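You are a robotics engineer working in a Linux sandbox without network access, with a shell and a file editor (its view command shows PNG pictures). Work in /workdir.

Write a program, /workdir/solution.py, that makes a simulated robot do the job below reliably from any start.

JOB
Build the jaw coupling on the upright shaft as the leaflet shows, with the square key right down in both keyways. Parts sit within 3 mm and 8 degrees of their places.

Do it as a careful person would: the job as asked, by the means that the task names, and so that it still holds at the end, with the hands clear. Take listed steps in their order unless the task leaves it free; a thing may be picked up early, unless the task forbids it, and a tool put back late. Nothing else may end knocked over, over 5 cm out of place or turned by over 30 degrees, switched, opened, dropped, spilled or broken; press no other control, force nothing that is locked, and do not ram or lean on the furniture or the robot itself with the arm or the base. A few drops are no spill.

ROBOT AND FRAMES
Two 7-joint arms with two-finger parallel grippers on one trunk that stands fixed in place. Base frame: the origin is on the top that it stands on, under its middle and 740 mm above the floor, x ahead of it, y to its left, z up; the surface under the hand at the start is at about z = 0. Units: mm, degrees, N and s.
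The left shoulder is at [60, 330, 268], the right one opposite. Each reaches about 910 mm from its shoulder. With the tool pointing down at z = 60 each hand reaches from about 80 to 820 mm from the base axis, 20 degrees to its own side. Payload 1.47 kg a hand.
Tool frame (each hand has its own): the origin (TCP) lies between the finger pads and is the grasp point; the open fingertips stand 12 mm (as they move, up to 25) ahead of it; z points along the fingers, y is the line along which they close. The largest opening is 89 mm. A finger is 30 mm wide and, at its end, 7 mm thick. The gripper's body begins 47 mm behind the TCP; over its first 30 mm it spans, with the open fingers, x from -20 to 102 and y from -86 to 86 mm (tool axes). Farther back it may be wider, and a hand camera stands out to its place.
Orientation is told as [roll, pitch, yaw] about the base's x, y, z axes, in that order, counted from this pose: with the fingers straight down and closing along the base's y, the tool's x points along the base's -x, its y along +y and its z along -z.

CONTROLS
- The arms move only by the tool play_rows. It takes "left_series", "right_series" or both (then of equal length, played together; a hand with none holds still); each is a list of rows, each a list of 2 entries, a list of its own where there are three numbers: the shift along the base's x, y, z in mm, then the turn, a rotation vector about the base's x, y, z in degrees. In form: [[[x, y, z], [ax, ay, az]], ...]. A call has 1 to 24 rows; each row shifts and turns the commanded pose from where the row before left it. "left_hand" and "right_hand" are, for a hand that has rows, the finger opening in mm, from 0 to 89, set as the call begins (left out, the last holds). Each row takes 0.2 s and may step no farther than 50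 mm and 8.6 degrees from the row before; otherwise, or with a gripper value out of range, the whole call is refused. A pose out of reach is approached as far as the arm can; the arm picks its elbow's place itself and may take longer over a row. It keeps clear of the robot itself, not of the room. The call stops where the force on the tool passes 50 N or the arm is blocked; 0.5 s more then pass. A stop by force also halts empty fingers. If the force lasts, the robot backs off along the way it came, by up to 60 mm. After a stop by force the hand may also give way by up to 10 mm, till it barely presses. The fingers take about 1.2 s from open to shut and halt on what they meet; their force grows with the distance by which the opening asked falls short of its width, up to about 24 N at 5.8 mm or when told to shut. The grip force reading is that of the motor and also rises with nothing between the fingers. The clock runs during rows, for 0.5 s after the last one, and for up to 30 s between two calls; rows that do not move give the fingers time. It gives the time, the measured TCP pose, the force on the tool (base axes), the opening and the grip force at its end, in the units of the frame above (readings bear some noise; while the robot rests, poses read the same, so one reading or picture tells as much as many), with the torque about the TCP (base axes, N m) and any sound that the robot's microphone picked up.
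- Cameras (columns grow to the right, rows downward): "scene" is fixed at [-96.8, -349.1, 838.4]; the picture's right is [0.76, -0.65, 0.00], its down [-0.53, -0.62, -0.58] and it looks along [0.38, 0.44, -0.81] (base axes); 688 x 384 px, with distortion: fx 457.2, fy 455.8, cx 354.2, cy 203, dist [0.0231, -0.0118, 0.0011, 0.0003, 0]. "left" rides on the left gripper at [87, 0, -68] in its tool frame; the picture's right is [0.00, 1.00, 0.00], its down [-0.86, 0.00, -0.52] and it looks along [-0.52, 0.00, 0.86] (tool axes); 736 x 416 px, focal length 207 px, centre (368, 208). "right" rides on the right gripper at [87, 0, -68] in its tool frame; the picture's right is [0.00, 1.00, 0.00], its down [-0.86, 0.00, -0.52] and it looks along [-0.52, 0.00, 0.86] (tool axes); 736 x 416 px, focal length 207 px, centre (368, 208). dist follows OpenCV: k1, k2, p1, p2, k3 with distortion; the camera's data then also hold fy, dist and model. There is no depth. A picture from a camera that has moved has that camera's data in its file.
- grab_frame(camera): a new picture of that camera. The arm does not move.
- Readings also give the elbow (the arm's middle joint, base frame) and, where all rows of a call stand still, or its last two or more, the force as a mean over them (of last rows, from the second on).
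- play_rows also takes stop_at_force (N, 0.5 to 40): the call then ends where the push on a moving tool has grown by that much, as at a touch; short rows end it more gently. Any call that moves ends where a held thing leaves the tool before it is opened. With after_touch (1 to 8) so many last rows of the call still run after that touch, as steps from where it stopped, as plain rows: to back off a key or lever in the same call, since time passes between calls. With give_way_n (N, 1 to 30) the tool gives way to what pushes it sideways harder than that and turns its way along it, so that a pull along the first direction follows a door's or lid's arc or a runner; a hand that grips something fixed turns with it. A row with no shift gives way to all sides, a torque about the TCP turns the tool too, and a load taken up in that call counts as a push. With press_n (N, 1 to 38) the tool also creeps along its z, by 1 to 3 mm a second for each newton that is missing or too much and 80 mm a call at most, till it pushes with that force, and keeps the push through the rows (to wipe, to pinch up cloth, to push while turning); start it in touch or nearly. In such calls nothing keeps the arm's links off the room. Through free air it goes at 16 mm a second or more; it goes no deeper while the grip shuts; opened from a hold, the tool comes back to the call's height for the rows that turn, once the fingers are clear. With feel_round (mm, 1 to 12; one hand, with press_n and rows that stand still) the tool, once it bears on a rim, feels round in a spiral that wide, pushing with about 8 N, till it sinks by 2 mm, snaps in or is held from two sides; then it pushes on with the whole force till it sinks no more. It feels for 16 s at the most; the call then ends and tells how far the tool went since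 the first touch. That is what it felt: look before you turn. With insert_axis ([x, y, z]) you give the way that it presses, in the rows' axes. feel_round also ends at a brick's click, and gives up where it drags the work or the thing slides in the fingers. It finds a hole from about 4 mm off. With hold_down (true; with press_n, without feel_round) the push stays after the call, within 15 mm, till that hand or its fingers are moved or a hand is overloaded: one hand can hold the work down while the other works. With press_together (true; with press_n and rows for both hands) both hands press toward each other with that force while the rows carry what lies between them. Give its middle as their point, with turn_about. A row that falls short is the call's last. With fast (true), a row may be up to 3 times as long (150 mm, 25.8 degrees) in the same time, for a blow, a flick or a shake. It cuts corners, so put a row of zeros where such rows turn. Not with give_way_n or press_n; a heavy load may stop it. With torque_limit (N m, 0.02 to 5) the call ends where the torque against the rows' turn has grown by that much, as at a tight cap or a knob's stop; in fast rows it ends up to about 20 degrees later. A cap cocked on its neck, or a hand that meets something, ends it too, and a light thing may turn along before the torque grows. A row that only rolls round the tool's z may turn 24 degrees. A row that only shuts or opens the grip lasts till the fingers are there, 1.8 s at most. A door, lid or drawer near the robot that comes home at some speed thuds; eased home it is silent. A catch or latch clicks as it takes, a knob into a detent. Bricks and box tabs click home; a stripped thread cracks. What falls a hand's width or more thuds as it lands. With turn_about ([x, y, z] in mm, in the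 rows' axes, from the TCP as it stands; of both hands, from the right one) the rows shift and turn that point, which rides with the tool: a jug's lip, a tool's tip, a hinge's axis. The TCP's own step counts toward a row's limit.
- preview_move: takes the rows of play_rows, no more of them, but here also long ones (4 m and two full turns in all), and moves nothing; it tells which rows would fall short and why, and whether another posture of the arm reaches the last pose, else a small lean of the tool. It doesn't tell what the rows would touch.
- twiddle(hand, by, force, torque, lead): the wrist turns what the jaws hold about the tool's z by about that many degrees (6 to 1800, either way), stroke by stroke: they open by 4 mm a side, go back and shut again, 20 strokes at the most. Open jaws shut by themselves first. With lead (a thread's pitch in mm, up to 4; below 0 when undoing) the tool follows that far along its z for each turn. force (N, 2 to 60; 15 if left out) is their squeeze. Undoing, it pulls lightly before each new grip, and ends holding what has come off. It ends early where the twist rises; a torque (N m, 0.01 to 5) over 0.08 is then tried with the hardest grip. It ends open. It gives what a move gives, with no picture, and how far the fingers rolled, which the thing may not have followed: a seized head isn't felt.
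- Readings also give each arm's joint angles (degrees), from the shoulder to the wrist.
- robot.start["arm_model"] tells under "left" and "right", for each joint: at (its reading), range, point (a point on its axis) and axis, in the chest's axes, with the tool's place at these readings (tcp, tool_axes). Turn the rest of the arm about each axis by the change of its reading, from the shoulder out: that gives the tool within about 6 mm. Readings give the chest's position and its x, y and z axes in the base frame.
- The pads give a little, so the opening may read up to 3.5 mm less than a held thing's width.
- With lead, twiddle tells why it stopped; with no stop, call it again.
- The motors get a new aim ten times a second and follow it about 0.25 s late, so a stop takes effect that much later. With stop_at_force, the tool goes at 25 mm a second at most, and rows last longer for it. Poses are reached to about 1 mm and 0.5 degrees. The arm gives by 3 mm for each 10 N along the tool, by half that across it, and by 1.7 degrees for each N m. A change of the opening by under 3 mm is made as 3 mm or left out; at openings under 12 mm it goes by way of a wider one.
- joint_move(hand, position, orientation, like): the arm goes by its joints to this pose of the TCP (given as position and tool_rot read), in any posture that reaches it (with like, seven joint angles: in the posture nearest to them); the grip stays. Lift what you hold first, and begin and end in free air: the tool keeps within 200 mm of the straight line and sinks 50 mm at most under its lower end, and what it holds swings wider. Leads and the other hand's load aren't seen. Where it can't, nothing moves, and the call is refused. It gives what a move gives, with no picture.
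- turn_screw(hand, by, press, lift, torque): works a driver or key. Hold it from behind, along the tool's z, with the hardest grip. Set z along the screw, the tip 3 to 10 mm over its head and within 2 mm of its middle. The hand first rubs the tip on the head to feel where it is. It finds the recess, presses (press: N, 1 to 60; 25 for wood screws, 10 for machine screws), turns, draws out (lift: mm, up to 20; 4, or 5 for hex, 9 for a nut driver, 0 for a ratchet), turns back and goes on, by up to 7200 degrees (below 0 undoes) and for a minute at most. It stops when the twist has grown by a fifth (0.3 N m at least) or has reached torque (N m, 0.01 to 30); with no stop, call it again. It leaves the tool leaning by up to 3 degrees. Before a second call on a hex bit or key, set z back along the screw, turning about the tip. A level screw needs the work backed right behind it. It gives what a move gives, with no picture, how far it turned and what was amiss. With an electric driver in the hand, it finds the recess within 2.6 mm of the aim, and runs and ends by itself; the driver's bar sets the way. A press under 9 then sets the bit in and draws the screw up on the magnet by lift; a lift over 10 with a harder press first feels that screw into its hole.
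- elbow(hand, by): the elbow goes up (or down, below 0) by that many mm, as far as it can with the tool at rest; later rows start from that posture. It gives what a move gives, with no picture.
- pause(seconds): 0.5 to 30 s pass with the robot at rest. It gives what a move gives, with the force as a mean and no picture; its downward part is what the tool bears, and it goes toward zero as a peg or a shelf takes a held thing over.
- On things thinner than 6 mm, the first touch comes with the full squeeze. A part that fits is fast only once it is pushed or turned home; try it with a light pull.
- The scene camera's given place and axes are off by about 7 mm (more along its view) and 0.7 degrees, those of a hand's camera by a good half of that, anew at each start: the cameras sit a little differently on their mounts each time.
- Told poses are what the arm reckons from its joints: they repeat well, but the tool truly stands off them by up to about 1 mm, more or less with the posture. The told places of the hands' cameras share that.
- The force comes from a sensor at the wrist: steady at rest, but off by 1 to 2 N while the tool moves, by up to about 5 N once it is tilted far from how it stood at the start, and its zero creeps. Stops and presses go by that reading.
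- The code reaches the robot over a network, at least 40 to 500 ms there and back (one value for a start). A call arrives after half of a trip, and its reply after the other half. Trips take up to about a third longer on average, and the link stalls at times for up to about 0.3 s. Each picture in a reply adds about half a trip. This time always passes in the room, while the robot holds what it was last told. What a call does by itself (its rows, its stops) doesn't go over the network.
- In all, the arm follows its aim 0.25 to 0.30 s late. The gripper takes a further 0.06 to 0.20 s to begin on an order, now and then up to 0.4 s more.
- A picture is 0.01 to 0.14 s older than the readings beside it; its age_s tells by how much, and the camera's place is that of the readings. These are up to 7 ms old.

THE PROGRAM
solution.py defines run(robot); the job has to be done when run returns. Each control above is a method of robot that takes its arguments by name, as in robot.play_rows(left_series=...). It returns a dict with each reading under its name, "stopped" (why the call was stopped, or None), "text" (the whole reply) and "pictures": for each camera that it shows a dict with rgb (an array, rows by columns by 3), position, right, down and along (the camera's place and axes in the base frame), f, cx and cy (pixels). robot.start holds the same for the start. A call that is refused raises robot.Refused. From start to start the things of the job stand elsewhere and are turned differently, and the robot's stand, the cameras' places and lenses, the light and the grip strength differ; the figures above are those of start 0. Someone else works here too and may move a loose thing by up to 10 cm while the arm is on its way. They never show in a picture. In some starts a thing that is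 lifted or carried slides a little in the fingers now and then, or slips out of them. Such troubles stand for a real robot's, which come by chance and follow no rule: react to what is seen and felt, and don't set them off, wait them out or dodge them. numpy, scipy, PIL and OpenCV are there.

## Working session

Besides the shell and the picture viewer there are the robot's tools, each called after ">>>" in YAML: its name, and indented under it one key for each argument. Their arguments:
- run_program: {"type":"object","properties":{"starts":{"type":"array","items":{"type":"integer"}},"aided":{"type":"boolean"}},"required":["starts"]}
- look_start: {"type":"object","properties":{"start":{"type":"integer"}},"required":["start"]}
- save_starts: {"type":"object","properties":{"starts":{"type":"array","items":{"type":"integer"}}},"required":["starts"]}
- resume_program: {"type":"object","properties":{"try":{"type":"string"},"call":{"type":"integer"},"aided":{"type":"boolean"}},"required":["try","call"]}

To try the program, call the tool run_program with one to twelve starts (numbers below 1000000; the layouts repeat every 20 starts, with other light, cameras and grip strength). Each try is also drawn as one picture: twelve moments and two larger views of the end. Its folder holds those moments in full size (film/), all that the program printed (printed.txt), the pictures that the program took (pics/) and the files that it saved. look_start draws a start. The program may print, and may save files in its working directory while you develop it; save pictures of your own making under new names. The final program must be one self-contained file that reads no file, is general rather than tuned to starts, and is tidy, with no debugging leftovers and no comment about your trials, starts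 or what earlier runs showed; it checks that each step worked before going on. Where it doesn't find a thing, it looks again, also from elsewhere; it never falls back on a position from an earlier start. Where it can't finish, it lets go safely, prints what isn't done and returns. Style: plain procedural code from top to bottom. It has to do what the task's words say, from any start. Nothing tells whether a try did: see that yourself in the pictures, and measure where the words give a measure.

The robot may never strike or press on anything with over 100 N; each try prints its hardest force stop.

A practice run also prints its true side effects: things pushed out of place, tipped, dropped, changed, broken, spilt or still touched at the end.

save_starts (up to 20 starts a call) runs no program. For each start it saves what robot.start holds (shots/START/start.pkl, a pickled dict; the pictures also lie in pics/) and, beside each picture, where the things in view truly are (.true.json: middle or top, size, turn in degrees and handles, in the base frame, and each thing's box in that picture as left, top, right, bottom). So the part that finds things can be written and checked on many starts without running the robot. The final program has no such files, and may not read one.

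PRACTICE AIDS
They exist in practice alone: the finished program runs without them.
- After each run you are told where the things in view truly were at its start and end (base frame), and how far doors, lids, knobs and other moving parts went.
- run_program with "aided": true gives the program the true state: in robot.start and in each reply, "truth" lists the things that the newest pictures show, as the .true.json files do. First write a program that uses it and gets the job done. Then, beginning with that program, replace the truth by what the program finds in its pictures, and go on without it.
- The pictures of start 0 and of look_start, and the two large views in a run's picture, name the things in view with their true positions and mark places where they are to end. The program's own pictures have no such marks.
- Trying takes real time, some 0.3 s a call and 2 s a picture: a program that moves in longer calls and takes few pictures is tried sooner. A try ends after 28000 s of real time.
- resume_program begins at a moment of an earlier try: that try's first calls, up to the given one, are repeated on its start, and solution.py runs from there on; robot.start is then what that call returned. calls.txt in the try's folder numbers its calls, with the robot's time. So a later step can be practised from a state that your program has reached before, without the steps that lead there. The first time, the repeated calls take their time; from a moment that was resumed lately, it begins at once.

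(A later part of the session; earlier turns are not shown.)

```bash
cd /workdir && cat src/40_arm.py src/50_survey.py src/55_find.py
```

```text
# ---------------------------------------------------------------- the arms

class GiveUp(Exception):
    """The job cannot be carried on."""


def note(reply):
    for hand in HANDS:
        if hand + '_position' in reply:
            axes = Rotation.from_euler('xyz', reply[hand + '_tool_rot'], degrees=True).as_matrix() @ FINGERS_DOWN
            W[hand].update(tool=(np.array(reply[hand + '_position'], float), axes), width=reply[hand + '_width'],
                           joints=np.array(reply[hand + '_joint angles']))
    return reply


def tool_pose(point, yaw, pitch=0.0):
    return np.array(point, float), spin(yaw) @ turn([0, pitch, 0]) @ FINGERS_DOWN


def heading(pose):
    return np.degrees(np.arctan2(-pose[1][0, 1], pose[1][1, 1]))


def bearing(hand, point):
    x, y = (point - W[hand]['shoulder'])[:2]
    return np.degrees(np.arctan2(y, x))


def twist(hand, pose):
    """The wrist's turn at a tool pose; 0 where the camera is on the side away from the shoulder."""
    return wrap(heading(pose) - 180 - bearing(hand, pose[0]))


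def comfortable(hand, pose):
    wrist = pose[0] - 247 * pose[1][:, 2]
    return abs(twist(hand, pose)) <= 135 and 185 < apart(wrist, W[hand]['shoulder']) < 700


def hand_points(width):
    """Points on the fingers, the gripper's body, the camera and the wrist, in the tool frame."""
    fingers = [[x, side * (width / 2 + out), fingertip(width) - back] for x in range(-15, 16, 5) for side in (-1, 1)
               for back, out in ((0, 0), (0, 4), (0, 7), (6, 12), (20, 15), (38, 22), (52, 34), (66, 47))]
    body = [[side * x, y, z] for x, z in ((0, -47), (23, -47), (35, -100), (45, -150)) for side in (-1, 1)
            for y in range(-54, 55, 12)]
    boxes = [[x, y, z] for x, z in ((45, -90), (70, -60), (88, -54), (106, -60), (106, -90), (-42, -80), (-60, -80),
                                    (-60, -135)) for y in (-20, -7, 7, 20)]
    wrist = [[x, y, z] for radius, z in ((70, -165), (70, -200), (85, -240)) for x, y in circle(radius)[::4]]
    return np.array(fingers + body + boxes + wrist)


def clearance(pose, points, on_top=0.0):
    """The least height of some points of the tool frame over what stands on the table, with some room on top
    of the coupling."""
    world = points @ pose[1].T + pose[0]
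    if 'fixed' not in W:
        return world[:, 2].min() - 255
    rows, columns = np.clip(np.round((world[:, :2] - CORNER) / CELL).astype(int), 0, np.array(W['fixed'].shape) - 1).T
    out = np.linalg.norm(world[:, :2] - W['base'][0][:2], axis=1)
    stack = np.maximum((out < 35) * (W['top'] + on_top), (out < 16) * 98.0)
    return (world[:, 2] - np.max([W['fixed'][rows, columns], W['loose'][rows, columns], stack], 0)).min()


def line(start, goal, step=40.0, swing=8.0):
    """Poses along the straight way from one pose to another."""
    vector = turn_between(start[1], goal[1])
    count = int(np.ceil(max(np.linalg.norm(goal[0] - start[0]) / step, np.linalg.norm(vector) / swing, 1)))
    return [(start[0] + (goal[0] - start[0]) * s, turn(vector * s) @ start[1]) for s in np.arange(1, count + 1) / count]


def route(hand, start, goal, points, laden):
    """Poses up, across and down to a goal: over all things, round the shoulder, without winding the wrist.
    A laden hand goes slowly, and no higher than it must."""
    shoulder = W[hand]['shoulder']
    least = min(apart(start[0], shoulder), apart(goal[0], shoulder), 240)
    first, last = twist(hand, start), twist(hand, goal)
    if start is W[hand]['aim']:
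        wound = -W[hand]['sense'] * W[hand]['joints'][6]
        first = wound + wrap(first - wound)
    tilts = [spin(-heading(pose)) @ pose[1] for pose in (start, goal)]
    shares = np.linspace(0, 1, 161)
    fine = []
    for s in shares:
        point = start[0] + (goal[0] - start[0]) * s
        point[:2] = (shoulder + (point - shoulder) * max(1, least / apart(point, shoulder)))[:2]
        yaw = first + (last - first) * s + 180 + bearing(hand, point)
        fine.append((point, spin(yaw) @ turn(turn_between(*tilts) * s) @ tilts[0]))
    needed = np.array([max(pose[0][2] + 15 - clearance(pose, points, 0 if laden else 40),
                           (50 if laden else 65) - (points @ pose[1][2]).min()) for pose in fine])
    if laden:
        needed[[0, -1]] = np.maximum(needed[[0, -1]], [start[0][2], goal[0][2]])
        length = apart(start[0], goal[0]) + abs(last - first) + np.linalg.norm(turn_between(*tilts))
        heights = (needed - length * np.abs(shares - shares[:, None])).max(1)
    else:
        heights = np.maximum([point[2] for point, _ in fine], needed.max())
    fine = [(np.r_[point[:2], z], axes) for (point, axes), z in zip(fine, heights)]
    step = 22.0 if laden else 40.0
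    across = [fine[0]]
    for pose, after in zip(fine[1:], fine[2:]):
        if len(line(across[-1], after, step)) > 1:
            across += line(across[-1], pose, step)
    return line(start, fine[0], step) + across[1:] + line(across[-1], fine[-1], step) + line(fine[-1], goal, step)


def series(start, poses):
    return [[(b[0] - a[0]).tolist(), turn_between(a[1], b[1]).tolist()] for a, b in zip([start] + poses, poses)]


def thinned(poses, most):
    return [poses[k] for k in np.unique(np.linspace(len(poses) - 1, 0, most, endpoint=False).round().astype(int))]


def play(hand, poses, **options):
    """Moves through the poses; False if the arm was stopped or fell short."""
    arm = W[hand]
    arm['parked'] = False
    for k in range(0, len(poses), 24):
        way = [arm['aim']] + poses[k:k + 24]
        reply = note(W['robot'].play_rows(**{hand + '_series': series(way[0], way[1:])}, **options))
        arm['aim'] = way[-1]
        if 'press_n' in options:
            arm['aim'] = (np.r_[way[-1][0][:2], arm['tool'][0][2]], way[-1][1])
        if reply['stopped'] or np.linalg.norm(arm['tool'][0] - arm['aim'][0]) > 6:
            passed = [pose for a, b in zip(way, way[1:]) for pose in [a] + line(a, b, 0.2, 0.5)]
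            nearest = min(passed, key=lambda pose: np.linalg.norm(pose[0] - arm['tool'][0]))
            on_the_way = (np.linalg.norm(nearest[0] - arm['tool'][0]) < 1.5
                          and np.linalg.norm(turn_between(nearest[1], arm['tool'][1])) < 1.5)
            arm['aim'] = nearest if on_the_way else arm['tool']
            return False
    return True


def square_up(hand):
    """Brings the elbow back over the line from shoulder to hand, so that the arm's posture repeats."""
    arm = W[hand]
    aim, joints = arm['aim'], arm['joints']
    like = [arm['sense'] * bearing(hand, aim[0]), joints[1], 0, joints[3], 0, joints[5], -arm['sense'] * twist(hand, aim)]
    angles = Rotation.from_matrix(aim[1] @ FINGERS_DOWN).as_euler('xyz', degrees=True)
    try:
        note(W['robot'].joint_move(hand=hand, position=aim[0].tolist(), orientation=angles.tolist(),
                                   like=[float(angle) for angle in like]))
    except W['robot'].Refused:
        pass


def outline(hand):
    """Points on the hand and on what it holds, in the tool frame."""
    points = hand_points(W[hand]['width'])
    if W[hand]['held']:
        name, grip = W[hand]['held']
        rim = circle(KINDS[name].radius + 3)[::6]
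        hull = np.array([[x, y, z] for x, y in np.vstack([rim, rim / 2]) for z in (0, KINDS[name].height)])
        points = np.vstack([points, hull @ grip[1].T + grip[0]])
    return points


def go(hand, goal, width=None):
    """Travels to a pose in free air, with the fingers set to a width if one is given. False if it fell short."""
    if width is not None and abs(W[hand]['width'] - width) > 2:
        set_fingers(hand, width)
    arrived = play(hand, route(hand, W[hand]['aim'], goal, outline(hand), W[hand]['held'] is not None))
    if arrived and abs(W[hand]['joints'][2]) > 6:
        square_up(hand)
    return arrived


def can_go(hand, goal, then=()):
    """Whether the arm can travel to a pose, and on through up to twelve more."""
    poses = thinned(route(hand, W[hand]['aim'], goal, outline(hand), False), 12) + list(then)
    try:
        reply = W['robot'].preview_move(**{hand + '_series': series(W[hand]['aim'], poses)})
    except W['robot'].Refused:
        return False
    return 'fall short' not in reply['text']


def set_fingers(hand, width):
    still = [W[hand]['aim']] * 2
    play(hand, still, **{hand + '_hand': float(width)})
    for _ in range(4):
        before = W[hand]['width']
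        if abs(before - width) < 1.5:
            break
        play(hand, still)
        if abs(W[hand]['width'] - before) < 0.3:
            break


def rise(hand, by, step=15.0):
    return play(hand, line(W[hand]['aim'], shifted(W[hand]['aim'], UP * by), step))


def feel_to(hand, goals, step, force=6.0):
    """Moves slowly through some poses; False if it touched something on the way."""
    poses = [pose for start, goal in zip([W[hand]['aim']] + goals, goals) for pose in line(start, goal, step, 2.0)]
    return play(hand, poses, stop_at_force=force)


def snap(hand):
    picture = W['robot'].grab_frame(camera=hand)['pictures'][hand]
    return prepare(picture, hand, W[hand]['tool'], W[hand]['width'])


def side_pose(hand, x, out, pitch=0.0):
    return tool_pose([x, out * np.sign(W[hand]['shoulder'][1]), 290], 180, pitch)


def park(hand):
    if not W[hand]['parked']:
        W[hand]['parked'] = go(hand, side_pose(hand, 280, 470))


def other(hand):
    return HANDS[1 - HANDS.index(hand)]


def wake(robot):
    W.clear()
    W.update(robot=robot, top=62.0, handled=set(), failed=[])
    for hand in HANDS:
        model = robot.start['arm_model'][hand]
        W[hand] = dict(shoulder=np.array(model['point'][0]) + robot.start['chest position'], mount=np.zeros(6),
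                       sense=np.sign(model['axis'][0][2]), held=None, middle=0.0, parked=False)
    note(robot.start)
    for hand in HANDS:
        W[hand]['aim'] = W[hand]['tool']


# ---------------------------------------------------------------- looking round

VIEWS = ((340, 330, 20), (340, 110, 20), (170, 110, 0))  # x, distance to the hand's side, pitch
MORE_VIEWS = ((250, 520, 0), (400, 450, 25), (420, 220, 25), (380, 0, 25), (240, 0, 0), (210, 140, -10))


def look_round(views):
    pics = []
    for hand in HANDS:
        park(other(hand))
        for view in views:
            if go(hand, side_pose(hand, *view), 89):
                pics.append(snap(hand))
    return pics


def view_pose(hand, point, wrist_turn, back, z, pitch=0.0):
    """A tool pose at height z that stands back from a point; with back = 87 the camera is right over it."""
    yaw = wrist_turn + 180 + bearing(hand, point)
    return tool_pose(np.r_[point[:2], z] + spin(yaw)[:, 0] * back, yaw, pitch)


def look_from(hand, poses):
    """Pictures from those of the poses that are safe and in reach."""
    return [snap(hand) for pose in poses if comfortable(hand, pose) and clearance(pose, outline(hand)) > 10
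            and can_go(hand, pose) and go(hand, pose)]


def calibrate(hand):
    """Measures the base, and how the camera sits on the hand, from pictures taken all round the shaft."""
    views = ((-110, 50, 140), (-70, 60, 200), (-40, 0, 150), (0, 0, 215), (40, 0, 150), (110, 50, 140))
    pics = look_from(hand, [view_pose(hand, W['base'][0], *view) for view in views])
    if len(pics) < 3:
        return False
    farthest = max(pics, key=lambda pic: pic['position'][2])
    pose = scan('round base', [farthest], W['base'], 14, blur=1.5)[1]
    pose = fit('round base', pics, pose, (20, 20, 0.01, 0.01, 0.01, 0.01), (12, 10, 8, 6, 4, 3, 2), True)
    pose = scan('base', pics, pose, 0, np.arange(0, 360, 3.0), 1.5)[1]
    pose = fit('base', pics, pose, ON_TABLE, (4, 3, 2, 1.5, 1.5), True)
    if scan('base', pics, pose)[0] < 0.4:
        W[hand]['mount'] = np.zeros(6)
        return False
    W['base'] = pose
    return True


def get_bearings(robot):
    """Finds the base, picks the hand that builds, calibrates both cameras and maps the table."""
    pics = [prepare(robot.start['pictures'][hand], hand, W[hand]['tool'], W[hand]['width']) for hand in HANDS]
    for views in (VIEWS, MORE_VIEWS):
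        pics += look_round(views)
        W['base'] = find_base(pics)
        if W['base'] is None:
            continue
        W['main'] = min(HANDS, key=lambda hand: apart(W[hand]['shoulder'], W['base'][0]))
        read_table(pics, [])
        park(other(W['main']))
        if calibrate(W['main']):
            helper = [pic for pic in pics if pic['hand'] != W['main']]
            fit('base', helper, W['base'], [0.01] * 6, (8, 6, 4, 3, 2, 1.5), True)
            read_table(pics, W['to do'])
            return
    raise GiveUp('the base with the shaft was not found')


# ---------------------------------------------------------------- finding a part

SEAT = {'spacer': 62, 'grey hub': 72, 'key': 72, 'spider': 98, 'black hub': 99}  # height of the foot when built in
RIM = {'spacer': 97, 'grey hub': 97, 'key': 97.5, 'spider': 110, 'black hub': 111}  # ... and where it enters


def home(part, yaw=0.0):
    """A part's place in the coupling. Spider and black hub follow the turn of what lies under them."""
    yaw += W['jaw turn'] * (part in ('spider', 'black hub'))
    return compose(W['base'], upright(12 * (part == 'key'), 0, SEAT[part], yaw))


def look_at(point, top):
    """Two near pictures of a place, from right above it and from aslant, as far as an arm can get there."""
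    most = []
    for hand in (W['main'], other(W['main'])):
        pics = []
        for back, pitch in ((87, 0), (20, 0), (0, -20), (-40, -25)):
            poses = [view_pose(hand, point, wrist_turn, back, top + over, pitch) for over in (50, 90, 130)
                     for wrist_turn in (0, 45, -45, 90, -90, 130, -130)]
            poses = [pose for pose in poses if comfortable(hand, pose) and clearance(pose, hand_points(89)) > 15
                     and apart(pose[0], W[other(hand)]['shoulder']) > 240 and apart(pose[0], (0, 0)) > 110]
            for pose in poses[:3]:
                park(other(hand))
                if can_go(hand, pose) and go(hand, pose, 89):
                    pics.append(snap(hand))
                    break
            if len(pics) == 2:
                return pics
        most = max(most, pics, key=len)
    return most


def best(tries):
    return max(tries, key=lambda t: t[0])


def match_fallen(name, pics, point):
    """Looks for a part that leans on something or lies on top of it near a point: its match and its pose."""
    kind = KINDS[name]
    yaws = np.arange(0, 120 if kind.period == 360 else kind.period, 24)
    tries, found = [], []
    for tilt in (0, 12, 24, 38, 55):
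        for way in range(0, 360, 45 if tilt else 360):
            axes = turn(spin(way)[:, 0] * tilt)
            foot = np.r_[point[:2] - axes[:2, 2] * kind.height / 2, kind.radius * np.sin(np.radians(tilt))]
            tries += [scan(name, pics, (foot + UP * floor, axes), 18, yaws, 2.0) for floor in (0, 12)]
    for _, pose in sorted(tries, key=lambda t: -t[0])[:5]:
        pose = fit(name, pics, pose, [20] * 6, (4, 3, 3))
        pose = fit(name, pics, scan(name, pics, pose, 1.2, np.arange(0, kind.period, 5.0))[1], [20] * 6)
        found.append((scan(name, pics, pose)[0] * (pose[0][2] > -3), pose))
    return best(found)


def recognise(part, pics, point):
    """The shape and pose of a part that the pictures show near a point, or None."""
    names = postures(part) + ['black hub'] * (part == 'grey hub')
    score, pose, name = best((*match(name, pics, point, 12), name) for name in names)
    log('find', name, score, pose[0][:2], yaw_of(pose[1]))
    free = fit(name, pics, pose, [20] * 6)
    askew = lean_of(free[1]) > 6 or abs(free[0][2]) > 5
    if score > 0.08 and (score < KINDS[name].least or askew and name != 'key'):
        tries = [(*match_fallen(name, pics, point), name) for name in names if name != 'key']
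        score, pose, name = best([(score, pose, name)] + [(score - 0.05, pose, name) for score, pose, name in tries])
        log('fallen', name, score, pose[0], lean_of(pose[1]))
    return (name, pose) if score > KINDS[name].least and part_of(name) == part else None


def glimpse(part, pics, point):
    """Where the pictures seem to show a part in the wider neighbourhood of a point, or None."""
    score, pose = best(scan(name, pics, upright(*point[:2], floor), 70, np.arange(0, min(KINDS[name].period, 180), 15),
                            1.5 if part == 'key' else 3.0) for name in postures(part) for floor in (0, 12))
    log('glimpse', part, score, pose[0])
    return pose[0] * [1, 1, 0] if score > 0.1 and apart(pose[0], point) > 10 else None


def on_table(part, afresh):
    """The shape (which tells its posture) and pose of a part on the table, and pictures that show it.
    Unless asked to start afresh, it looks first where the part was last seen."""
    last_seen = W['places'][part][:1]
    for views in (None, VIEWS, VIEWS + MORE_VIEWS)[afresh:]:
        places = last_seen
        if views:
            read_table(look_round(views), W['to do'])
            places = W['places'][part][:5] + last_seen
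        for name, (point, _) in places:
            for _ in range(2):
                pics = [] if point is None else look_at(point, KINDS[name].height)
                found = pics and recognise(part, pics, point)
                if found:
                    W['places'][part] = [found]
                    return *found, pics
                point = glimpse(part, pics, point) if pics else None
    raise GiveUp(f'the {part} was not found')


def on_shaft(part, pics):
    """The pose of a part anywhere between its seat and the rim over it, or None if it is not there."""
    yaws = [0] if part == 'spacer' else np.arange(-12, 13, 3.0)
    rough = max((scan(part, pics, shifted(home(part), UP * up), 2.4, yaws)
                 for up in np.arange(0, RIM[part] - SEAT[part] + 2, 2.0)), key=lambda t: t[0])[1]
    pose = fit(part, pics, rough, (5, 5, 5, 2, 2, 5))
    score = scan(part, pics, pose)[0]
    log('shaft', part, score, pose[0] - home(part)[0], lean_of(pose[1]))
    if pose[0][2] < SEAT[part] + 4:
        pose = fit(part, pics, upright(*pose[0][:2], SEAT[part], yaw_of(pose[1])))
    return pose if score > KINDS[part].least else None


def keyway_is_filled(pics):
    """Whether the keyway looks as bright as the shaft's end beside it, and not like a hole."""
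    patch = np.array([[x, y, 25] for x in (-2, 0, 2) for y in (-2, 0, 2)]) + home('key')[0]
    shaft = patch - W['base'][1][:, 0] * 11
    key, steel = (np.array([sample(pic['rgb'], project(pic, points)[None]).mean() for pic in pics])
                  for points in (patch, shaft))
    log('keyway', key, steel)
    return np.min(key / steel) > 0.65
```

```bash
cd /workdir && cat src/60_pick.py
```

```text
# ---------------------------------------------------------------- taking a part

HOVER = 45.0

# The tool leans by pitch. The point of the fingertips' edge that lies edge mm from their middle comes over the
# part's middle, or shift mm beside it, and lift mm higher than usual. On the way the part is tipped over by tip.
Style = namedtuple('Style', 'pitch edge lift shift tip', defaults=(0, 0, 0, 0, 0))


def raised(style):
    """How much higher than usual a style grips, so that the fingertips' lowest corner stays off the table."""
    return style.lift + (15 * np.sign(style.pitch) + style.edge) * np.sin(np.radians(style.pitch))


STYLES = [Style(pitch, edge, lift) for pitch in (0, -10, 10, -18, 18, -27, 27) for edge in (0, -8, 8, -12, 12) for lift in (0, 3.5)]
STYLES = sorted((style for style in STYLES if raised(style) < 4.8),
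                key=lambda style: abs(style.pitch) + style.edge ** 2 / 6 + 6 * style.lift)


def tipping(name):
    if name == 'lying key':
        return [Style(pitch, -15, 0, 5.5, -90) for pitch in (60, 52)]
    return [Style(pitch, -8, 0, 3.8, 90) for pitch in (-28, -36)]


def grasp_pose(name, pose, yaw, style):
    """The tool pose that grips a part, yaw counted from the part's own."""
    yaw += yaw_of(pose[1])
    axes = tool_pose(pose[0], yaw, style.pitch)[1]
    middle = pose[0] + pose[1][:, 2] * (KINDS[name].tips + 4)
    point = middle + UP * (raised(style) - 4) + spin(yaw)[:, 0] * style.shift
    return point - axes @ [style.edge, 0, fingertip(KINDS[name].width)], axes


def tipped(name, goal, yaw, style):
    """The pose in which a part comes to rest at a goal when the grip has tipped it over."""
    if not style.tip:
        return goal
    axes = goal[1] @ spin(yaw) @ turn([0, style.tip, 0]) @ spin(-yaw)
    middle = 29 if name.startswith('upturned') else 12.5
    return goal[0] + UP * middle - axes[:, 2] * KINDS[name].height / 2, axes


def opening(name):
    return KINDS[name].width + 14


def fits(hand, name, pose):
    """Whether the hand, open or shut on the part, is clear of all else at this pose."""
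    return comfortable(hand, pose) and all(clearance(pose, hand_points(width)) > 0.8
                                           for width in (KINDS[name].width, opening(name) + 3))


def has_failed(grasp):
    return any(np.linalg.norm(grasp[0] - failed[0]) < 3 and np.linalg.norm(turn_between(grasp[1], failed[1])) < 20
               for failed in W['failed'])


def choose(hand, name, pose, goals, style):
    """The easiest way for a hand to take a part in some style to one of some goal poses, or None."""
    ways = []
    for yaw in range(0, 360, KINDS[name].step):
        grasp = grasp_pose(name, pose, yaw, style)
        askew = np.degrees(abs(grasp[1][:, 1] @ pose[1][:, 2]))
        if askew < 12 and fits(hand, name, grasp) and not has_failed(grasp):
            ends = [tipped(name, goal, yaw, style) for goal in goals]
            ends = [(compose(goal, compose(invert(pose), grasp)), goal) for goal in ends]
            ends = sorted(ends, key=lambda end: abs(twist(hand, end[0])))
            ends = list(islice((end for end in ends if fits(hand, name, end[0])), 4))
            if ends:
                ways.append((np.linalg.norm([twist(hand, grasp), twist(hand, ends[0][0]), 15 * askew]), yaw, grasp, ends))
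    if ways:
        park(other(hand))
    for _, yaw, grasp, ends in sorted(ways, key=lambda way: way[0])[:12]:
        over = shifted(grasp, UP * HOVER)
        if can_go(hand, over, [grasp]):
            for release, goal in ends:
                onward = route(hand, over, shifted(release, UP * HOVER), hand_points(opening(name)), True)
                if can_go(hand, over, [grasp, over] + thinned(onward, 9) + [release]):
                    return dict(hand=hand, yaw=yaw, style=style, goal=goal)
    return None


def take(way, name, pose, pics):
    """Picks a part up; False if it is no longer there or is not gripped as it should be."""
    hand = way['hand']
    pics = [pic for pic in pics if pic['hand'] == hand]

    def grasp(over=0.0):
        return shifted(grasp_pose(name, pose, way['yaw'], way['style']), UP * over)

    def look_again():
        pics.append(snap(hand))
        score, seen = scan(name, pics[-1:], pose, 3.6)
        log('again', score, seen[0] - pose[0], quiet=score > KINDS[name].least * 1.3 and apart(seen[0], pose[0]) < 2)
        if score < 0.6 * KINDS[name].least:
            return None
        if apart(seen[0], pose[0]) > 2.5:
            del pics[:-1]
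        return fit(name, pics, seen)

    W['failed'].append(grasp())
    pose = look_again() if go(hand, grasp(HOVER), opening(name)) else None
    if pose is None:
        return False
    arrived = feel_to(hand, [grasp(HOVER - 5), grasp(6)], 4.0) and feel_to(hand, [grasp()], 1.5)
    pose = look_again() if arrived else None
    if pose is not None:
        close_on(hand, name, pose, pics[-1], way['yaw'])
        log('took', hand[0], name, tuple(way['style'])[:3], W[hand]['width'], W[hand]['held'][1][0])
        if holding(hand):
            W['failed'].pop()
        else:
            let_go(hand)
    rise(hand, 12, 4.0)
    rise(hand, HOVER - 12)
    return holding(hand)


def close_on(hand, name, pose, pic, yaw):
    """Shuts the fingers and notes how the part sits in them. The key is too dark there to be measured,
    but the pads square it and bring it to their middle."""
    arm = W[hand]
    set_fingers(hand, 0)
    if part_of(name) == 'key':
        grip = compose(invert(arm['tool']), (pose[0], spin(heading(arm['tool']) - yaw - yaw_of(pose[1])) @ pose[1]))
        grip[0][1] = arm['middle']
    else:
        before = fit(name, [pic], pose)
        pic = snap(hand)
        after = fit(name, [pic], scan(name, [pic], before, 2.4, (-4, 0, 4))[1])
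        grip = compose(invert(arm['tool']), (pose[0] + after[0] - before[0], after[1] @ before[1].T @ pose[1]))
        arm['seen'] = in_hand(name, pic, after)
    arm['held'] = (name, grip)


def in_hand(name, pic, pose):
    """Refines the pose of a held part on one picture, and gives it in the tool frame. It can only have slid
    down, turned between the pads or gone along with them."""
    tool = pic['tool']
    slack = (0.01, 1, 6, 0.01, 0.01, 4)
    return compose(invert(tool), fit(name, [pic], pose, slack, (2, 1.5, 1.5, 1.5), frame=tool[1]))


def check_grip(hand):
    """Looks at the held part and follows it if it has slid. False if it is lost or cannot be made out."""
    arm = W[hand]
    if not holding(hand) or part_of(arm['held'][0]) == 'key':
        return holding(hand)
    name, grip = arm['held']
    pic = snap(hand)
    before = compose(pic['tool'], arm['seen'])
    yaws = [0] if name == 'spacer' else np.arange(-12, 13, 3.0)
    across = pic['tool'][1][:, 1]
    rough = max((scan(name, [pic], shifted(before, across * aside - UP * drop), 0, yaws)
                 for drop in np.arange(-3, 15, 1.0) for aside in (-1, 0, 1)), key=lambda t: t[0])[1]
    tries = [in_hand(name, pic, start) for start in (before, rough)]
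    scores = [scan(name, [pic], compose(pic['tool'], seen))[0] for seen in tries]
    seen = tries[int(scores[1] > scores[0] + 0.02)]
    log('grip', max(scores), seen[0] - arm['seen'][0], turn_between(arm['seen'][1], seen[1]))
    if max(scores) < 0.8 * KINDS[name].least:
        return False
    grip = (grip[0] + seen[0] - arm['seen'][0], seen[1] @ arm['seen'][1].T @ grip[1])
    arm.update(held=(name, grip), seen=seen, middle=0.5 * (arm['middle'] + np.clip(grip[0][1], -1, 1)))
    return True


def holding(hand):
    return W[hand]['held'] is not None and -4.5 < W[hand]['width'] - KINDS[W[hand]['held'][0]].width < 2.5


def let_go(hand):
    set_fingers(hand, opening(W[hand]['held'][0]))
    W[hand]['held'] = None


def bringing(hand, goal):
    """The tool pose that brings the held part to a pose. A slight lean of the tool is left out."""
    grip = W[hand]['held'][1]
    axes = goal[1] @ grip[1].T
    plumb = tool_pose(goal[0], heading((None, axes)))[1]
    if np.linalg.norm(turn_between(plumb, axes)) < 4:
        axes = plumb
    return goal[0] - axes @ grip[0], axes


# ---------------------------------------------------------------- moving a part about the table

def free_spots(hand, least_reach=270):
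    """Bare places within easy reach of this hand and of the one that builds, the roomiest first."""
    room = cv2.distanceTransform((np.maximum(W['fixed'], W['loose']) == 0).astype(np.uint8), cv2.DIST_L2, 3) * CELL
    easy = (room > 45) & (grid(0)[..., 0] > 150) & within(W['base'][0], 380)
    for arm, least in ((hand, 270), (W['main'], least_reach)):
        easy &= within(W[arm]['shoulder'], 570) & ~within(W[arm]['shoulder'], least)
    far = np.linalg.norm(grid(0) - W['base'][0], axis=2)
    return peaks((np.minimum(room, 85) - far / 20) * easy, 20, 55, 6)


def first_way(name, pose, goals, styles):
    """The first of some styles in which a hand can take a part to one of its goals."""
    ways = (choose(hand, name, pose, goals[hand], style) for style in styles for hand in goals)
    return next((way for way in ways if way), None)


def way_to_tip(name, pose):
    """A way to tip a fallen part through a right angle, which brings it nearer to standing as it should."""
    goals = [upright(*spot, yaw) for spot in free_spots(W['main'], 420) for yaw in range(0, 360, 30)]
    return first_way(name, pose, {W['main']: goals}, tipping(name))


def way_aside(name, pose):
    """A way to move a part to a free place at which the building hand can take it well."""
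    def handy(goal):
        grasps = [grasp_pose(name, goal, yaw, tipping(name)[0]) for yaw in (0, 180)]
        return any(abs(twist(W['main'], grasp)) < 35 and fits(W['main'], name, grasp) for grasp in grasps)

    fallen = name != part_of(name)
    foot = KINDS[name].radius * np.sin(np.radians(lean_of(pose[1])))
    goals = {}
    for hand in (W['main'], other(W['main'])):
        spots = [spot for spot in free_spots(hand, 420 if fallen else 270) if apart(spot, pose[0]) > 20 or fallen]
        goals[hand] = [(spot + UP * foot, spin(yaw - yaw_of(pose[1])) @ pose[1]) for spot in spots[:6 if fallen else 3]
                       for yaw in range(0, 360, 30) if not fallen or handy(upright(*spot, yaw))]
    return first_way(name, pose, goals, STYLES)


def set_down(hand, goal):
    """Carries the held part to a pose on the table and lets go when it rests there."""
    name = W[hand]['held'][0]
    if go(hand, shifted(bringing(hand, goal), UP * 28)) and holding(hand):
        if feel_to(hand, [shifted(bringing(hand, goal), UP * 16)], 2.0):
            feel_to(hand, [shifted(bringing(hand, goal), -UP * 5)], 0.8, 4.0)
        log('set', name, compose(W[hand]['tool'], W[hand]['held'][1])[0] - goal[0])
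        let_go(hand)
        rise(hand, 15, 3.0)
        rise(hand, HOVER - 15)
        middle = compose(goal, upright(0, 0, KINDS[name].height / 2))[0]
        W['places'][part_of(name)] = [(part_of(name), upright(*middle[:2]))]


def empty_hand(hand, pose):
    """Puts down what the hand still holds: where it came from if that was the table, or at a free place.
    If it has lost the part, notes where."""
    for spot in [pose[0]] * int(pose[0][2] < 1) + free_spots(hand):
        if holding(hand):
            goals = [upright(*spot, yaw) for yaw in range(0, 360, 15)]
            goals = [goal for goal in goals if fits(hand, W[hand]['held'][0], shifted(bringing(hand, goal), UP * 4))]
            if goals:
                set_down(hand, min(goals, key=lambda goal: abs(twist(hand, bringing(hand, goal)))))
    if holding(hand):
        raise GiveUp(f'the {part_of(W[hand]["held"][0])} could not be put down')
    if W[hand]['held']:
        part = part_of(W[hand]['held'][0])
        W['places'][part] = [(part, upright(*compose(W[hand]['tool'], W[hand]['held'][1])[0][:2]))]
        W[hand]['held'] = None
        rise(hand, 30)
```

```bash
cd /workdir && cat src/70_build.py src/90_dev.py; cat src/x6.py; ls src
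```

```text
# ---------------------------------------------------------------- building

ORDER = ('spacer', 'grey hub', 'key', 'spider', 'black hub')
JAW_TOP = 110.0


def deepest(part):
    """How low the part's foot can go while it is held: key and spider until the fingertips are over the jaws."""
    return JAW_TOP + 1.5 - KINDS[part].tips if part in ('key', 'spider') else SEAT[part]


def foot_height(hand):
    return compose(W[hand]['tool'], W[hand]['held'][1])[0][2]


def entered(hand, part):
    return holding(hand) and foot_height(hand) < max(deepest(part) + 1.5, RIM[part] - 8)


def rub_in(hand, part):
    """Rubs the held part on the rim in growing circles, turning it to and fro, till it sinks."""
    start = W[hand]['aim']
    for radius in (0.6, 1.2, 1.8, 2.5):
        for first in (0, 180):
            if not holding(hand) or entered(hand, part):
                return
            centre = np.r_[start[0][:2], W[hand]['aim'][0][2]]
            play(hand, [(centre + spin(angle)[:, 0] * radius, spin(1.6 * radius * np.sin(np.radians(3 * angle))) @ start[1])
                        for angle in range(first, first + 180, 30)], press_n=7)
            log('rub', radius, foot_height(hand), W['last'][hand + '_contact_force'], W['last']['stopped'])


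def insert(hand, goal):
    """Brings the held part over the shaft, feels it in and lets go. It stays in the hand if it does not go in."""
    def at(height):
        return bringing(hand, (np.r_[goal[0][:2], height], goal[1]))

    part = W[hand]['held'][0]
    end, force = (deepest(part), 7.0) if part in ('key', 'spider') else (SEAT[part] - 4, 14.0)
    if not go(hand, at(RIM[part] + 20)):
        return
    square_up(hand)
    if not check_grip(hand):
        return
    for over in (12, 6, 2):
        W[hand]['aim'] = W[hand]['tool']  # each step makes up for what the arm missed in the one before
        feel_to(hand, [at(RIM[part] + over)], 2.0)
    log('over', (W[hand]['tool'][0] - W[hand]['aim'][0]) @ W[hand]['tool'][1])
    feel_to(hand, [at(end)], 1.0, force)
    log('down', foot_height(hand), W['last'][hand + '_contact_force'], (compose(W[hand]['tool'], W[hand]['held'][1])[0] - goal[0]) @ W[hand]['tool'][1][:, :2])
    if holding(hand) and foot_height(hand) > deepest(part) + 1.5:
        rub_in(hand, part)
        if entered(hand, part):
            feel_to(hand, [shifted(W[hand]['aim'], UP * (end - foot_height(hand)))], 1.0, force)
            log('down', foot_height(hand), W['last'][hand + '_contact_force'])
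    if entered(hand, part):
        let_go(hand)
    rise(hand, HOVER, 6.0)


def press_down(part):
    """Pushes the key (with one finger, between the jaws) or the spider (with the shut fingers) right down.
    False if the fingertip stays too high."""
    hand = W['main']
    width, aside, top = (45, 27.5, 98) if part == 'key' else (0, 0, 111)
    poses = [tool_pose(np.r_[home(part)[0][:2], top + fingertip(width)], yaw_of(W['base'][1]) + yaw) for yaw in (0, 180)]
    pose = min(poses, key=lambda pose: abs(twist(hand, pose)))
    pose = shifted(pose, -pose[1][:, 1] * aside)
    if not go(hand, shifted(pose, UP * 32), width):
        return False
    for force in (10.0, 22.0, 10.0):
        feel_to(hand, [shifted(pose, -UP * 0.5 * force)], 1.5, force)
        proud = W[hand]['tool'][0][2] - pose[0][2]
        log('press', force, proud, W['last'][hand + '_contact_force'])
        rise(hand, 8, 4.0)
        if proud < 1.5 and force == 10:
            break
    rise(hand, HOVER - 8)
    return proud < 1.5


def inspect(part):
    """Sees whether a part sits as it should. If it is on the shaft but does not, also tells how it was found."""
    down = part not in ('key', 'spider') or press_down(part)
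    shown = 'grey hub' if part == 'key' else part
    pics = look_at(W['base'][0], SEAT[shown] + KINDS[shown].height + 12)
    if not pics:
        raise GiveUp('the shaft cannot be seen')
    pose = on_shaft(shown, pics)
    if pose is None:
        return False, None
    off = wrap(yaw_of(pose[1]) - yaw_of(W['base'][1]), KINDS[shown].period)
    seated = down and pose[0][2] < SEAT[shown] + 1 and apart(pose[0], W['base'][0]) < 2.5
    seated = seated and abs(off) < (1.5 if part == 'grey hub' else 6) and (part != 'key' or keyway_is_filled(pics))
    log('seated', seated, pose[0][:2] - W['base'][0][:2], off)
    if seated:
        W['jaw turn'] = off
    return seated, (None if seated or part == 'key' else (part, pose, pics))


def build(part, found=None):
    """Gets one part into its place, however often it has to be found and taken anew."""
    misses = 0
    for _ in range(20):
        W['top'] = JAW_TOP if part in ORDER[2:] else SEAT[part]
        name, pose, pics = found or on_table(part, misses % 3 == 2)
        found = None
        wipe(name, pose)
        for neighbour in W['to do']:
            for place in W['places'][neighbour][:1]:
                if neighbour != part and apart(place[1][0], pose[0]) > 20:
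                    stamp(*place)
        homes = [shifted(home(part, yaw), UP * (deepest(part) - SEAT[part]))
                 for yaw in range(0, 360, max(15, KINDS[part].period))]
        flat = lean_of(pose[1]) < 1
        direct = choose(W['main'], name, pose, homes, Style()) if flat and name == part else None
        way = direct or (way_to_tip(name, pose) if flat and name != part else None) or way_aside(name, pose)
        if way is None:
            raise GiveUp(f'neither hand can take the {part} where it is')
        hand = way['hand']
        W['handled'].add(part)
        misses = 0 if take(way, name, pose, pics) else misses + 1
        if holding(hand):
            (insert if direct else set_down)(hand, way['goal'])
        at_shaft = apart(W[hand]['tool'][0], W['base'][0]) < 50
        left_there = at_shaft and not holding(hand)
        empty_hand(hand, pose)
        if left_there:
            seated, found = inspect(part)
            if seated:
                return
        if at_shaft and part == 'key':
            seated, turned_hub = inspect('grey hub')
            if not seated:
                build('grey hub', turned_hub)
    raise GiveUp(f'the {part} would not go into its place')


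def clear_hands():
    """Lowers what a hand may still hold till it rests on something, lets go, and takes both hands away."""
    for hand in HANDS:
        if holding(hand):
            feel_to(hand, [shifted(W[hand]['aim'], -UP * foot_height(hand))], 2.0)
            let_go(hand)
            rise(hand, HOVER)
    W['top'] = SEAT['black hub'] + KINDS['black hub'].height
    for hand in HANDS:
        park(hand)


def run(robot):
    wake(robot)
    W.update({'to do': list(ORDER), 'jaw turn': 0.0})
    try:
        get_bearings(robot)
        for part in ORDER:
            build(part)
            W['to do'].remove(part)
        print('The coupling is built.')
    except (GiveUp, robot.Refused) as reason:
        print(f'Not done, as {reason}. Still to be built in: {", ".join(W["to do"])}.')
    clear_hands()
import pickle, time
np.set_printoptions(precision=1, suppress=True, linewidth=200, legacy='1.25')
META = dict(pics=[], events=[])
def log(*a, quiet=False):
    def f(x):
        if isinstance(x, (float, np.floating)): return f'{x:.2f}' if abs(x) < 1 else f'{x:.1f}'
        if isinstance(x, (np.ndarray, list, tuple)):
            try: return '(' + ','.join(f'{v:.1f}'.replace('-0.0', '0').replace('0.0', '0') if abs(v) < 10 else f'{v:.0f}' for v in x) + ')'
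            except Exception: pass
        return str(x)
    text = f"{W.get('calls',0)} " + ' '.join(f(x) for x in a)
    META['events'].append(text)
    if VERBOSE and not quiet or a[0] == '!!': print(text)
VERBOSE = False
_snap = snap
def snap(hand):
    import inspect
    pic = _snap(hand)
    META['pics'].append(dict(hand=hand, tool=pic['tool'], width=pic['width'], position=pic['position'], sum=pic['rgb'].sum(dtype=float), tag=[f.function for f in inspect.stack()[1:4]], held=W[hand]['held'], seen=W[hand].get('seen'), call=W['calls']))
    return pic
class Counted:
    def __init__(s, r): s.r = r; s.start = r.start; s.Refused = r.Refused
    def __getattr__(s, k):
        def f(**a):
            W['calls'] = W.get('calls', 0) + 1
            r = getattr(s.r, k)(**a)
            if k not in ('preview_move', 'grab_frame'): W['last'] = r
            if k != 'preview_move' and ('fall short' in r['text'] or 'fell short' in r['text'] or (r.get('stopped') and ('left the tool' in r['stopped'] or 'stop_at_force' not in a and 'press_n' not in a))): log('!!', k, str(r.get('stopped'))[:40], [l[:120] for l in r['text'].split('\n') if 'short' in l], *[W[h]['tool'][0] for h in HANDS if h + '_series' in a], '->', *[r[h + '_position'] for h in HANDS if h + '_series' in a])
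            return r
        return f
def dump():
    META.update(mount={h: W[h]['mount'] for h in HANDS}, base=W.get('base'))
    pickle.dump(META, open('meta.pkl', 'wb'))
    open('log.txt', 'w').write('\n'.join(META['events']) + '\n')
    pickle.dump({k: v for k, v in W.items() if k not in ('robot', 'last')}, open('W.pkl', 'wb'))
_run = run
def run(robot):
    try: _run(Counted(robot))
    finally: dump()
_route = route
_go = go
DROPS = {}
def go(hand, goal, width=None):
    """test harness: let a carried part fall near the base"""
    import inspect
    held = W[hand]['held']
    if held and inspect.stack()[1].function == 'insert' and held[0] not in DROPS:
        rng = np.random.default_rng(int(abs(W['base'][0][0] * 1e4) % 1e6) + len(DROPS))
        DROPS[held[0]] = 1
        if rng.random() < 0.6:
            poses = route(hand, W[hand]['aim'], goal, outline(hand), True)
            out = rng.uniform(45, 125)
            k = next((k for k, p in enumerate(poses) if apart(p[0], W['base'][0]) < out), 0)
            play(hand, poses[:k]) if k else None
            poses = [q for a, b in zip([W[hand]['aim']] + poses[k:k+1], poses[k:k+1]) for q in line(a, b, 11)]
            play(hand, poses, **{hand + '_hand': float(opening(held[0]) + 10)})
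            log('!!', 'DROP', held[0], round(out), W[hand]['tool'][0] - W['base'][0])
            return False
    return _go(hand, goal, width)
00_head.py
10_shapes.py
20_vision.py
30_map.py
40_arm.py
50_survey.py
55_find.py
60_pick.py
70_build.py
90_dev.py
x0.py
x1.py
x2.py
x3.py
x4.py
x5.py
x6.py
```

```bash
cd /workdir && ls runs | tail -30; cat w/sum.sh; for s in 129 131; do echo == $s; cat runs/021_start$s/log.txt | tail -45; done
```

```text
013_start87
013_start89
013_start90
013_start91
014_start0
015_start83
015_start87
015_start96
015_start97
016_start96
017_start83
018_start100
018_start101
018_start102
018_start103
018_start104
018_start105
018_start87
018_start97
019_start97
020_start101
020_start107
020_start117
020_start97
021_start120
021_start122
021_start125
021_start129
021_start130
021_start131
#!/bin/bash
# compact summary of a batch's logs: only what is out of the ordinary
for d in runs/$1_start$2*; do echo "== ${d#runs/}"; grep -v " keyway \| over \| seated True" $d/log.txt | awk '
/ again /{ if ($3<0.3) print "  " $0; next}
/ shaft /{ if ($(NF-2)<0.4) print "  " $0; next}
/ press /{ if ($3!="10.0" || $4>1.5) print "  " $0; next}
/ grip /{ split($4,a,","); if ($3<0.35 || a[3]+0>1.5) print "  " $0; next}
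/ find /{ if ($(NF-2)<0.42 || $0 ~ /lying|upturned/) print "  " $0; next}
/ took /{ if ($(NF-2)!="(0,0,0)" || $0 ~ /lying|upturned/) print "  " $0; next}
/ down /{ z=$3; if (!(z<63.5 || (z>71 && z<73.5) || (z>93 && z<95.6) || (z>98 && z<100) || (z>106.5 && z<108.1))) print "  " $0; next} {print "  " $0}' | cut -c1-110 | sed 's/play_rows stopped in/slip/; s/the held.*() //'; done
== 129
109 took r spacer (0,0,0) 37.6 (0.1,0.1,26)
114 grip 0.57 (0,0.1,-0.3) (0,0,0.2)
117 over (0,-0.3,0.2)
119 down 62.0 (-2.2,-3.9,9.5) (0.2,-0.1)
128 shaft spacer 0.41 (-0.2,-0.1,0) 2.2
128 seated True (0.2,0.2) 0.69
135 find grey hub 0.57 (216,74) 177.4
140 again 0.54 (0,0,0)
143 again 0.41 (0,-1.2,0)
146 took r grey hub (0,0,0) 58.1 (-0.3,0.5,29)
150 !! DROP grey hub 73 (-59,38,117)
158 find lying grey hub 0.19 (285,31) 0.08
158 fallen lying grey hub 0.32 (284,35,22) 14.5
158 glimpse grey hub 0.18 (315,8.6,0)
164 find black hub 0.23 (315,18) -103.7
164 fallen lying grey hub 0.32 (345,-24,42) 60.8
164 glimpse grey hub 0.18 (326,-2.6,12)
194 find black hub 0.58 (182,-175) 111.0
194 glimpse grey hub 0.23 (183,-176,0)
202 find lying grey hub 0.28 (83,29) 88.5
202 fallen lying grey hub 0.28 (83,29,0) 0.00
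202 glimpse grey hub 0.13 (74,21,0)
208 find lying grey hub 0.24 (84,29) 88.5
208 fallen lying grey hub 0.24 (84,29,0) 0.00
208 glimpse grey hub 0.11 (83,27,0)
214 find lying grey hub 0.20 (411,157) 0.87
214 fallen lying grey hub 0.32 (399,166,11) 28.6
214 glimpse grey hub 0.12 (409,157,0)
221 find black hub 0.18 (468,-159) 22.3
221 fallen black hub 0.18 (468,-159,0) 0.00
221 glimpse grey hub 0.14 (397,-86,0)
228 find lying grey hub 0.12 (385,-96) 0.39
228 fallen lying grey hub 0.19 (399,-75,32) 40.5
228 glimpse grey hub 0.15 (355,-16,0)
233 find grey hub 0.14 (43,-398) 20.1
233 fallen upturned grey hub 0.29 (41,-432,4.7) 34.8
233 glimpse grey hub 0.14 (58,-396,12)
236 find lying grey hub 0.16 (64,-382) -114.8
236 fallen lying grey hub 0.28 (82,-395,29) 51.6
236 glimpse grey hub 0.20 (-6.5,-326,12)
245 find lying grey hub 0.19 (285,30) 0.16
245 fallen lying grey hub 0.32 (284,36,23) 16.8
245 glimpse grey hub 0.17 (315,8.6,0)
251 find black hub 0.23 (315,19) -101.5
251 fallen lying grey hub 0.34 (310,-16,43) 57.0
== 131
162 set grey hub (-0.3,-0.2,0)
174 find grey hub 0.58 (332,-57) -119.3
179 again 0.52 (0,0,0)
182 again 0.47 (0,0,0)
185 took l grey hub (0,0,0) 58.1 (-0.3,1.0,29)
187 !! play_rows stopped in row 3 (left hand): the held t () (332,-57,41) -> (332,-57,74)
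195 find grey hub 0.58 (329,-61) -118.1
200 again 0.51 (0,0,0)
203 again 0.47 (0,0,0)
206 took l grey hub (0,0,0) 58.1 (-0.2,0.8,29)
210 !! DROP grey hub 77 (-1.6,-71,107)
220 find lying grey hub 0.11 (324,41) 74.8
220 fallen lying grey hub 0.27 (364,43,26) 47.5
220 glimpse grey hub 0.28 (338,-12,0)
226 find grey hub 0.58 (339,-13) -149.0
231 again 0.58 (0,0,0)
234 again 0.51 (0,0,0)
237 took l grey hub (0,0,0) 58.1 (0.6,0.9,29)
243 grip 0.53 (0,-0.7,-0.3) (0,0,0.3)
246 over (-0.1,-0.2,-0.8)
248 down 72.5 (-4.0,3.6,4.0) (-0.3,-0.2)
257 shaft grey hub 0.57 (-0.6,0.3,-1.8) 0.12
257 seated False (-0.5,0.2) 1.8
262 again 0.48 (0,0,0)
265 again 0.52 (0,0,0)
268 took l grey hub (0,0,0) 58.1 (-0.6,0.6,30)
273 grip 0.51 (0,0.3,-0.3) (0,0,0.2)
276 over (0.4,0.2,-0.9)
278 down 72.2 (-2.1,1.3,4.5) (0.6,0.2)
287 shaft grey hub 0.59 (-0.1,0.6,-0.9) 0.98
287 seated True (0.1,0.5) 0.96
294 find key 0.51 (435,128) 63.5
299 again 0.39 (0,0,0)
302 again 0.38 (0,0,0)
304 took l key (0,0,0) 8.1 (-0.1,0.6,42)
307 !! play_rows stopped in row 4 (left hand): the held t () (435,129,86) -> (400,119,132)
308 !! DROP key 48 (27,11,166)
314 press 10.0 -0.69 (-4.4,-1.4,9.7)
323 shaft grey hub 0.59 (-0.2,0.8,-1.4) 0.90
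323 keyway (210,6.0) (255,142)
323 seated False (0.2,0.7) 1.2
329 shaft grey hub 0.60 (0,0.6,-1.1) 1.0
329 seated True (0.3,0.6) 1.0
337 find lying key 0.33 (367,119) 119.5
337 fallen lying key 0.51 (386,115,14) 86.6
```

```bash
cd /workdir && cat w/lib.py w/s4.py w/f1.py w/ed.py; ls runs/021_start129 runs/021_start129/pics | head -40
```

```text
import sys,glob,pickle,time,json,os; sys.path.insert(0,'/workdir/w')
import vis
from vis import grid as mosaic, save, gam
for f in sorted(glob.glob('/workdir/src/[0-8]*.py')): exec(open(f).read())
np.set_printoptions(precision=2,suppress=True,linewidth=200,legacy='1.25')
for h in HANDS: W[h]=dict(mount=np.zeros(6),shoulder=np.array([60,330 if h=='left' else -330,268.]))
CAM=np.array([[0,1,0],[-0.8572,0,-0.515],[-0.515,0,0.8572]])
def run_pics(d):
    out=[]
    meta=pickle.load(open(d+'/meta.pkl','rb')) if os.path.exists(d+'/meta.pkl') else None
    for f in sorted(glob.glob(d+'/pics/*.png')):
        if 'scene' in f: continue
        c=vis.load(f);h=f.split('_')[-1][:-4]
        A=np.array([c['right'],c['down'],c['along']]).T@CAM
        p=prepare(c,h,(c['position']-A@[87,0,-68],A),89);p['file']=os.path.basename(f)
        if meta:
            for m in meta['pics']:
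                if np.abs(m['position']-p['position']).max()<0.06 and m['hand']==h and abs(m['sum']-p['rgb'].sum(dtype=float))<1: p.update(tool=m['tool'],width=m['width'],tag=m.get('tag'))
        out.append(p)
    if meta:
        for h in HANDS: W[h]['mount']=meta['mount'][h]
        W['base']=meta['base']
    return out
def overlay(pic,name,pose,r=70,k=4,dots=True):
    pts,uv,_=visible_edges(pic,name,pose)
    u,v=np.round(project(pic,pose[0]+pose[1]@SHAPES[name]['points'].mean(0))).astype(int)
    im=gam(cv2.warpAffine(pic['rgb'].astype(np.uint8),np.array([[k,0,k*(r-u)],[0,k,k*(r-v)]],float),(2*r*k,2*r*k),flags=cv2.INTER_CUBIC))
    if dots:
      for a,b in (uv-[u-r,v-r])*k: cv2.circle(im,(int(a*16),int(b*16)),12,(255,255,0),-1,cv2.LINE_AA,4)
    return im

def load_run(d):
    """pictures with the meta data of the run (held, seen, call)"""
    meta=pickle.load(open(d+'/meta.pkl','rb'));P=run_pics(d);out=[]
    for p in P:
        for m in meta['pics']:
            if m['hand']==p['hand'] and np.abs(m['position']-p['position']).max()<0.06 and abs(m['sum']-p['rgb'].sum(dtype=float))<1:
                p.update(held=m.get('held'),seen=m.get('seen'),call=m['call']);out.append(p);break
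    return out
def crop(pic,point,r=40,k=5,name=None,pose=None,label='',g=True):
    u,v=np.round(project(pic,np.array(point,float))).astype(int)
    im=cv2.warpAffine(pic['rgb'].astype(np.uint8),np.array([[k,0,k*(r-u)],[0,k,k*(r-v)]],float),(2*r*k,2*r*k),flags=cv2.INTER_CUBIC)
    im=(255*(im/255.)**0.55).astype(np.uint8) if g else im
    if name:
        for a,b in (visible_edges(pic,name,pose)[1]-[u-r,v-r])*k: cv2.circle(im,(int(a*16),int(b*16)),12,(255,255,0),-1,cv2.LINE_AA,4)
    cv2.putText(im,f"{pic.get('call')} {label}",(5,20),0,.6,(255,255,0),2)
    return im
exec(open('w/lib.py').read())
# usage: run first last x y z r k
d='runs/'+sys.argv[1];P=load_run(d);a,b=int(sys.argv[2]),int(sys.argv[3]);pt=[float(v) for v in sys.argv[4:7]];r,k=(int(sys.argv[7]),int(sys.argv[8])) if len(sys.argv)>7 else (100,2)
ims=[crop(p,pt,r,k,label=p['tag'][0]) for p in P if a<=p['call']<=b and (np.abs(project(p,np.array(pt))-[368,208])<[368,208]).all()]
save('w/a.png',mosaic(ims[:12],4))
exec(open('w/lib.py').read());exec(open('w/new_find.txt').read())
P=load_run('runs/018_start101');pics=[p for p in P if 336<=p['call']<=344 and p['tag'][0]=='look_at'];print([p['call'] for p in pics])
ims=[]
for name in postures('grey hub'):
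    t=time.time();s,pose=match_fallen(name,pics,np.array([204,-190,0.]));print(name,match(name,pics,np.array([204,-190,0.]),12)[0],s,pose[0],lean_of(pose[1]),pose[0]+pose[1][:,2]*19,time.time()-t)
    ims+=[overlay(p,name,pose,60,4) for p in pics]
save('w/a.png',mosaic(ims[0::2]+ims[1::2],3))
def sub(f,a,b):
    s=open('/workdir/src/'+f).read()
    assert s.count(a)==1,(f,a,s.count(a))
    open('/workdir/src/'+f,'w').write(s.replace(a,b))
def between(f,a,b,new):
    s=open('/workdir/src/'+f).read()
    i=s.index(a);j=s.index(b,i) if b else len(s)
    open('/workdir/src/'+f,'w').write(s[:i]+new+s[j:])
runs/021_start129:
W.pkl
calls.txt
film
film.png
log.txt
meta.pkl
pics
printed.txt
solution.py

runs/021_start129/pics:
000_left.json
000_left.png
000_right.json
000_right.png
000_scene.json
000_scene.png
008_left.json
008_left.png
012_left.json
012_left.png
015_left.json
015_left.png
022_right.json
022_right.png
026_right.json
026_right.png
029_right.json
029_right.png
034_right.json
034_right.png
039_right.json
039_right.png
043_right.json
043_right.png
046_right.json
046_right.png
050_right.json
050_right.png
```

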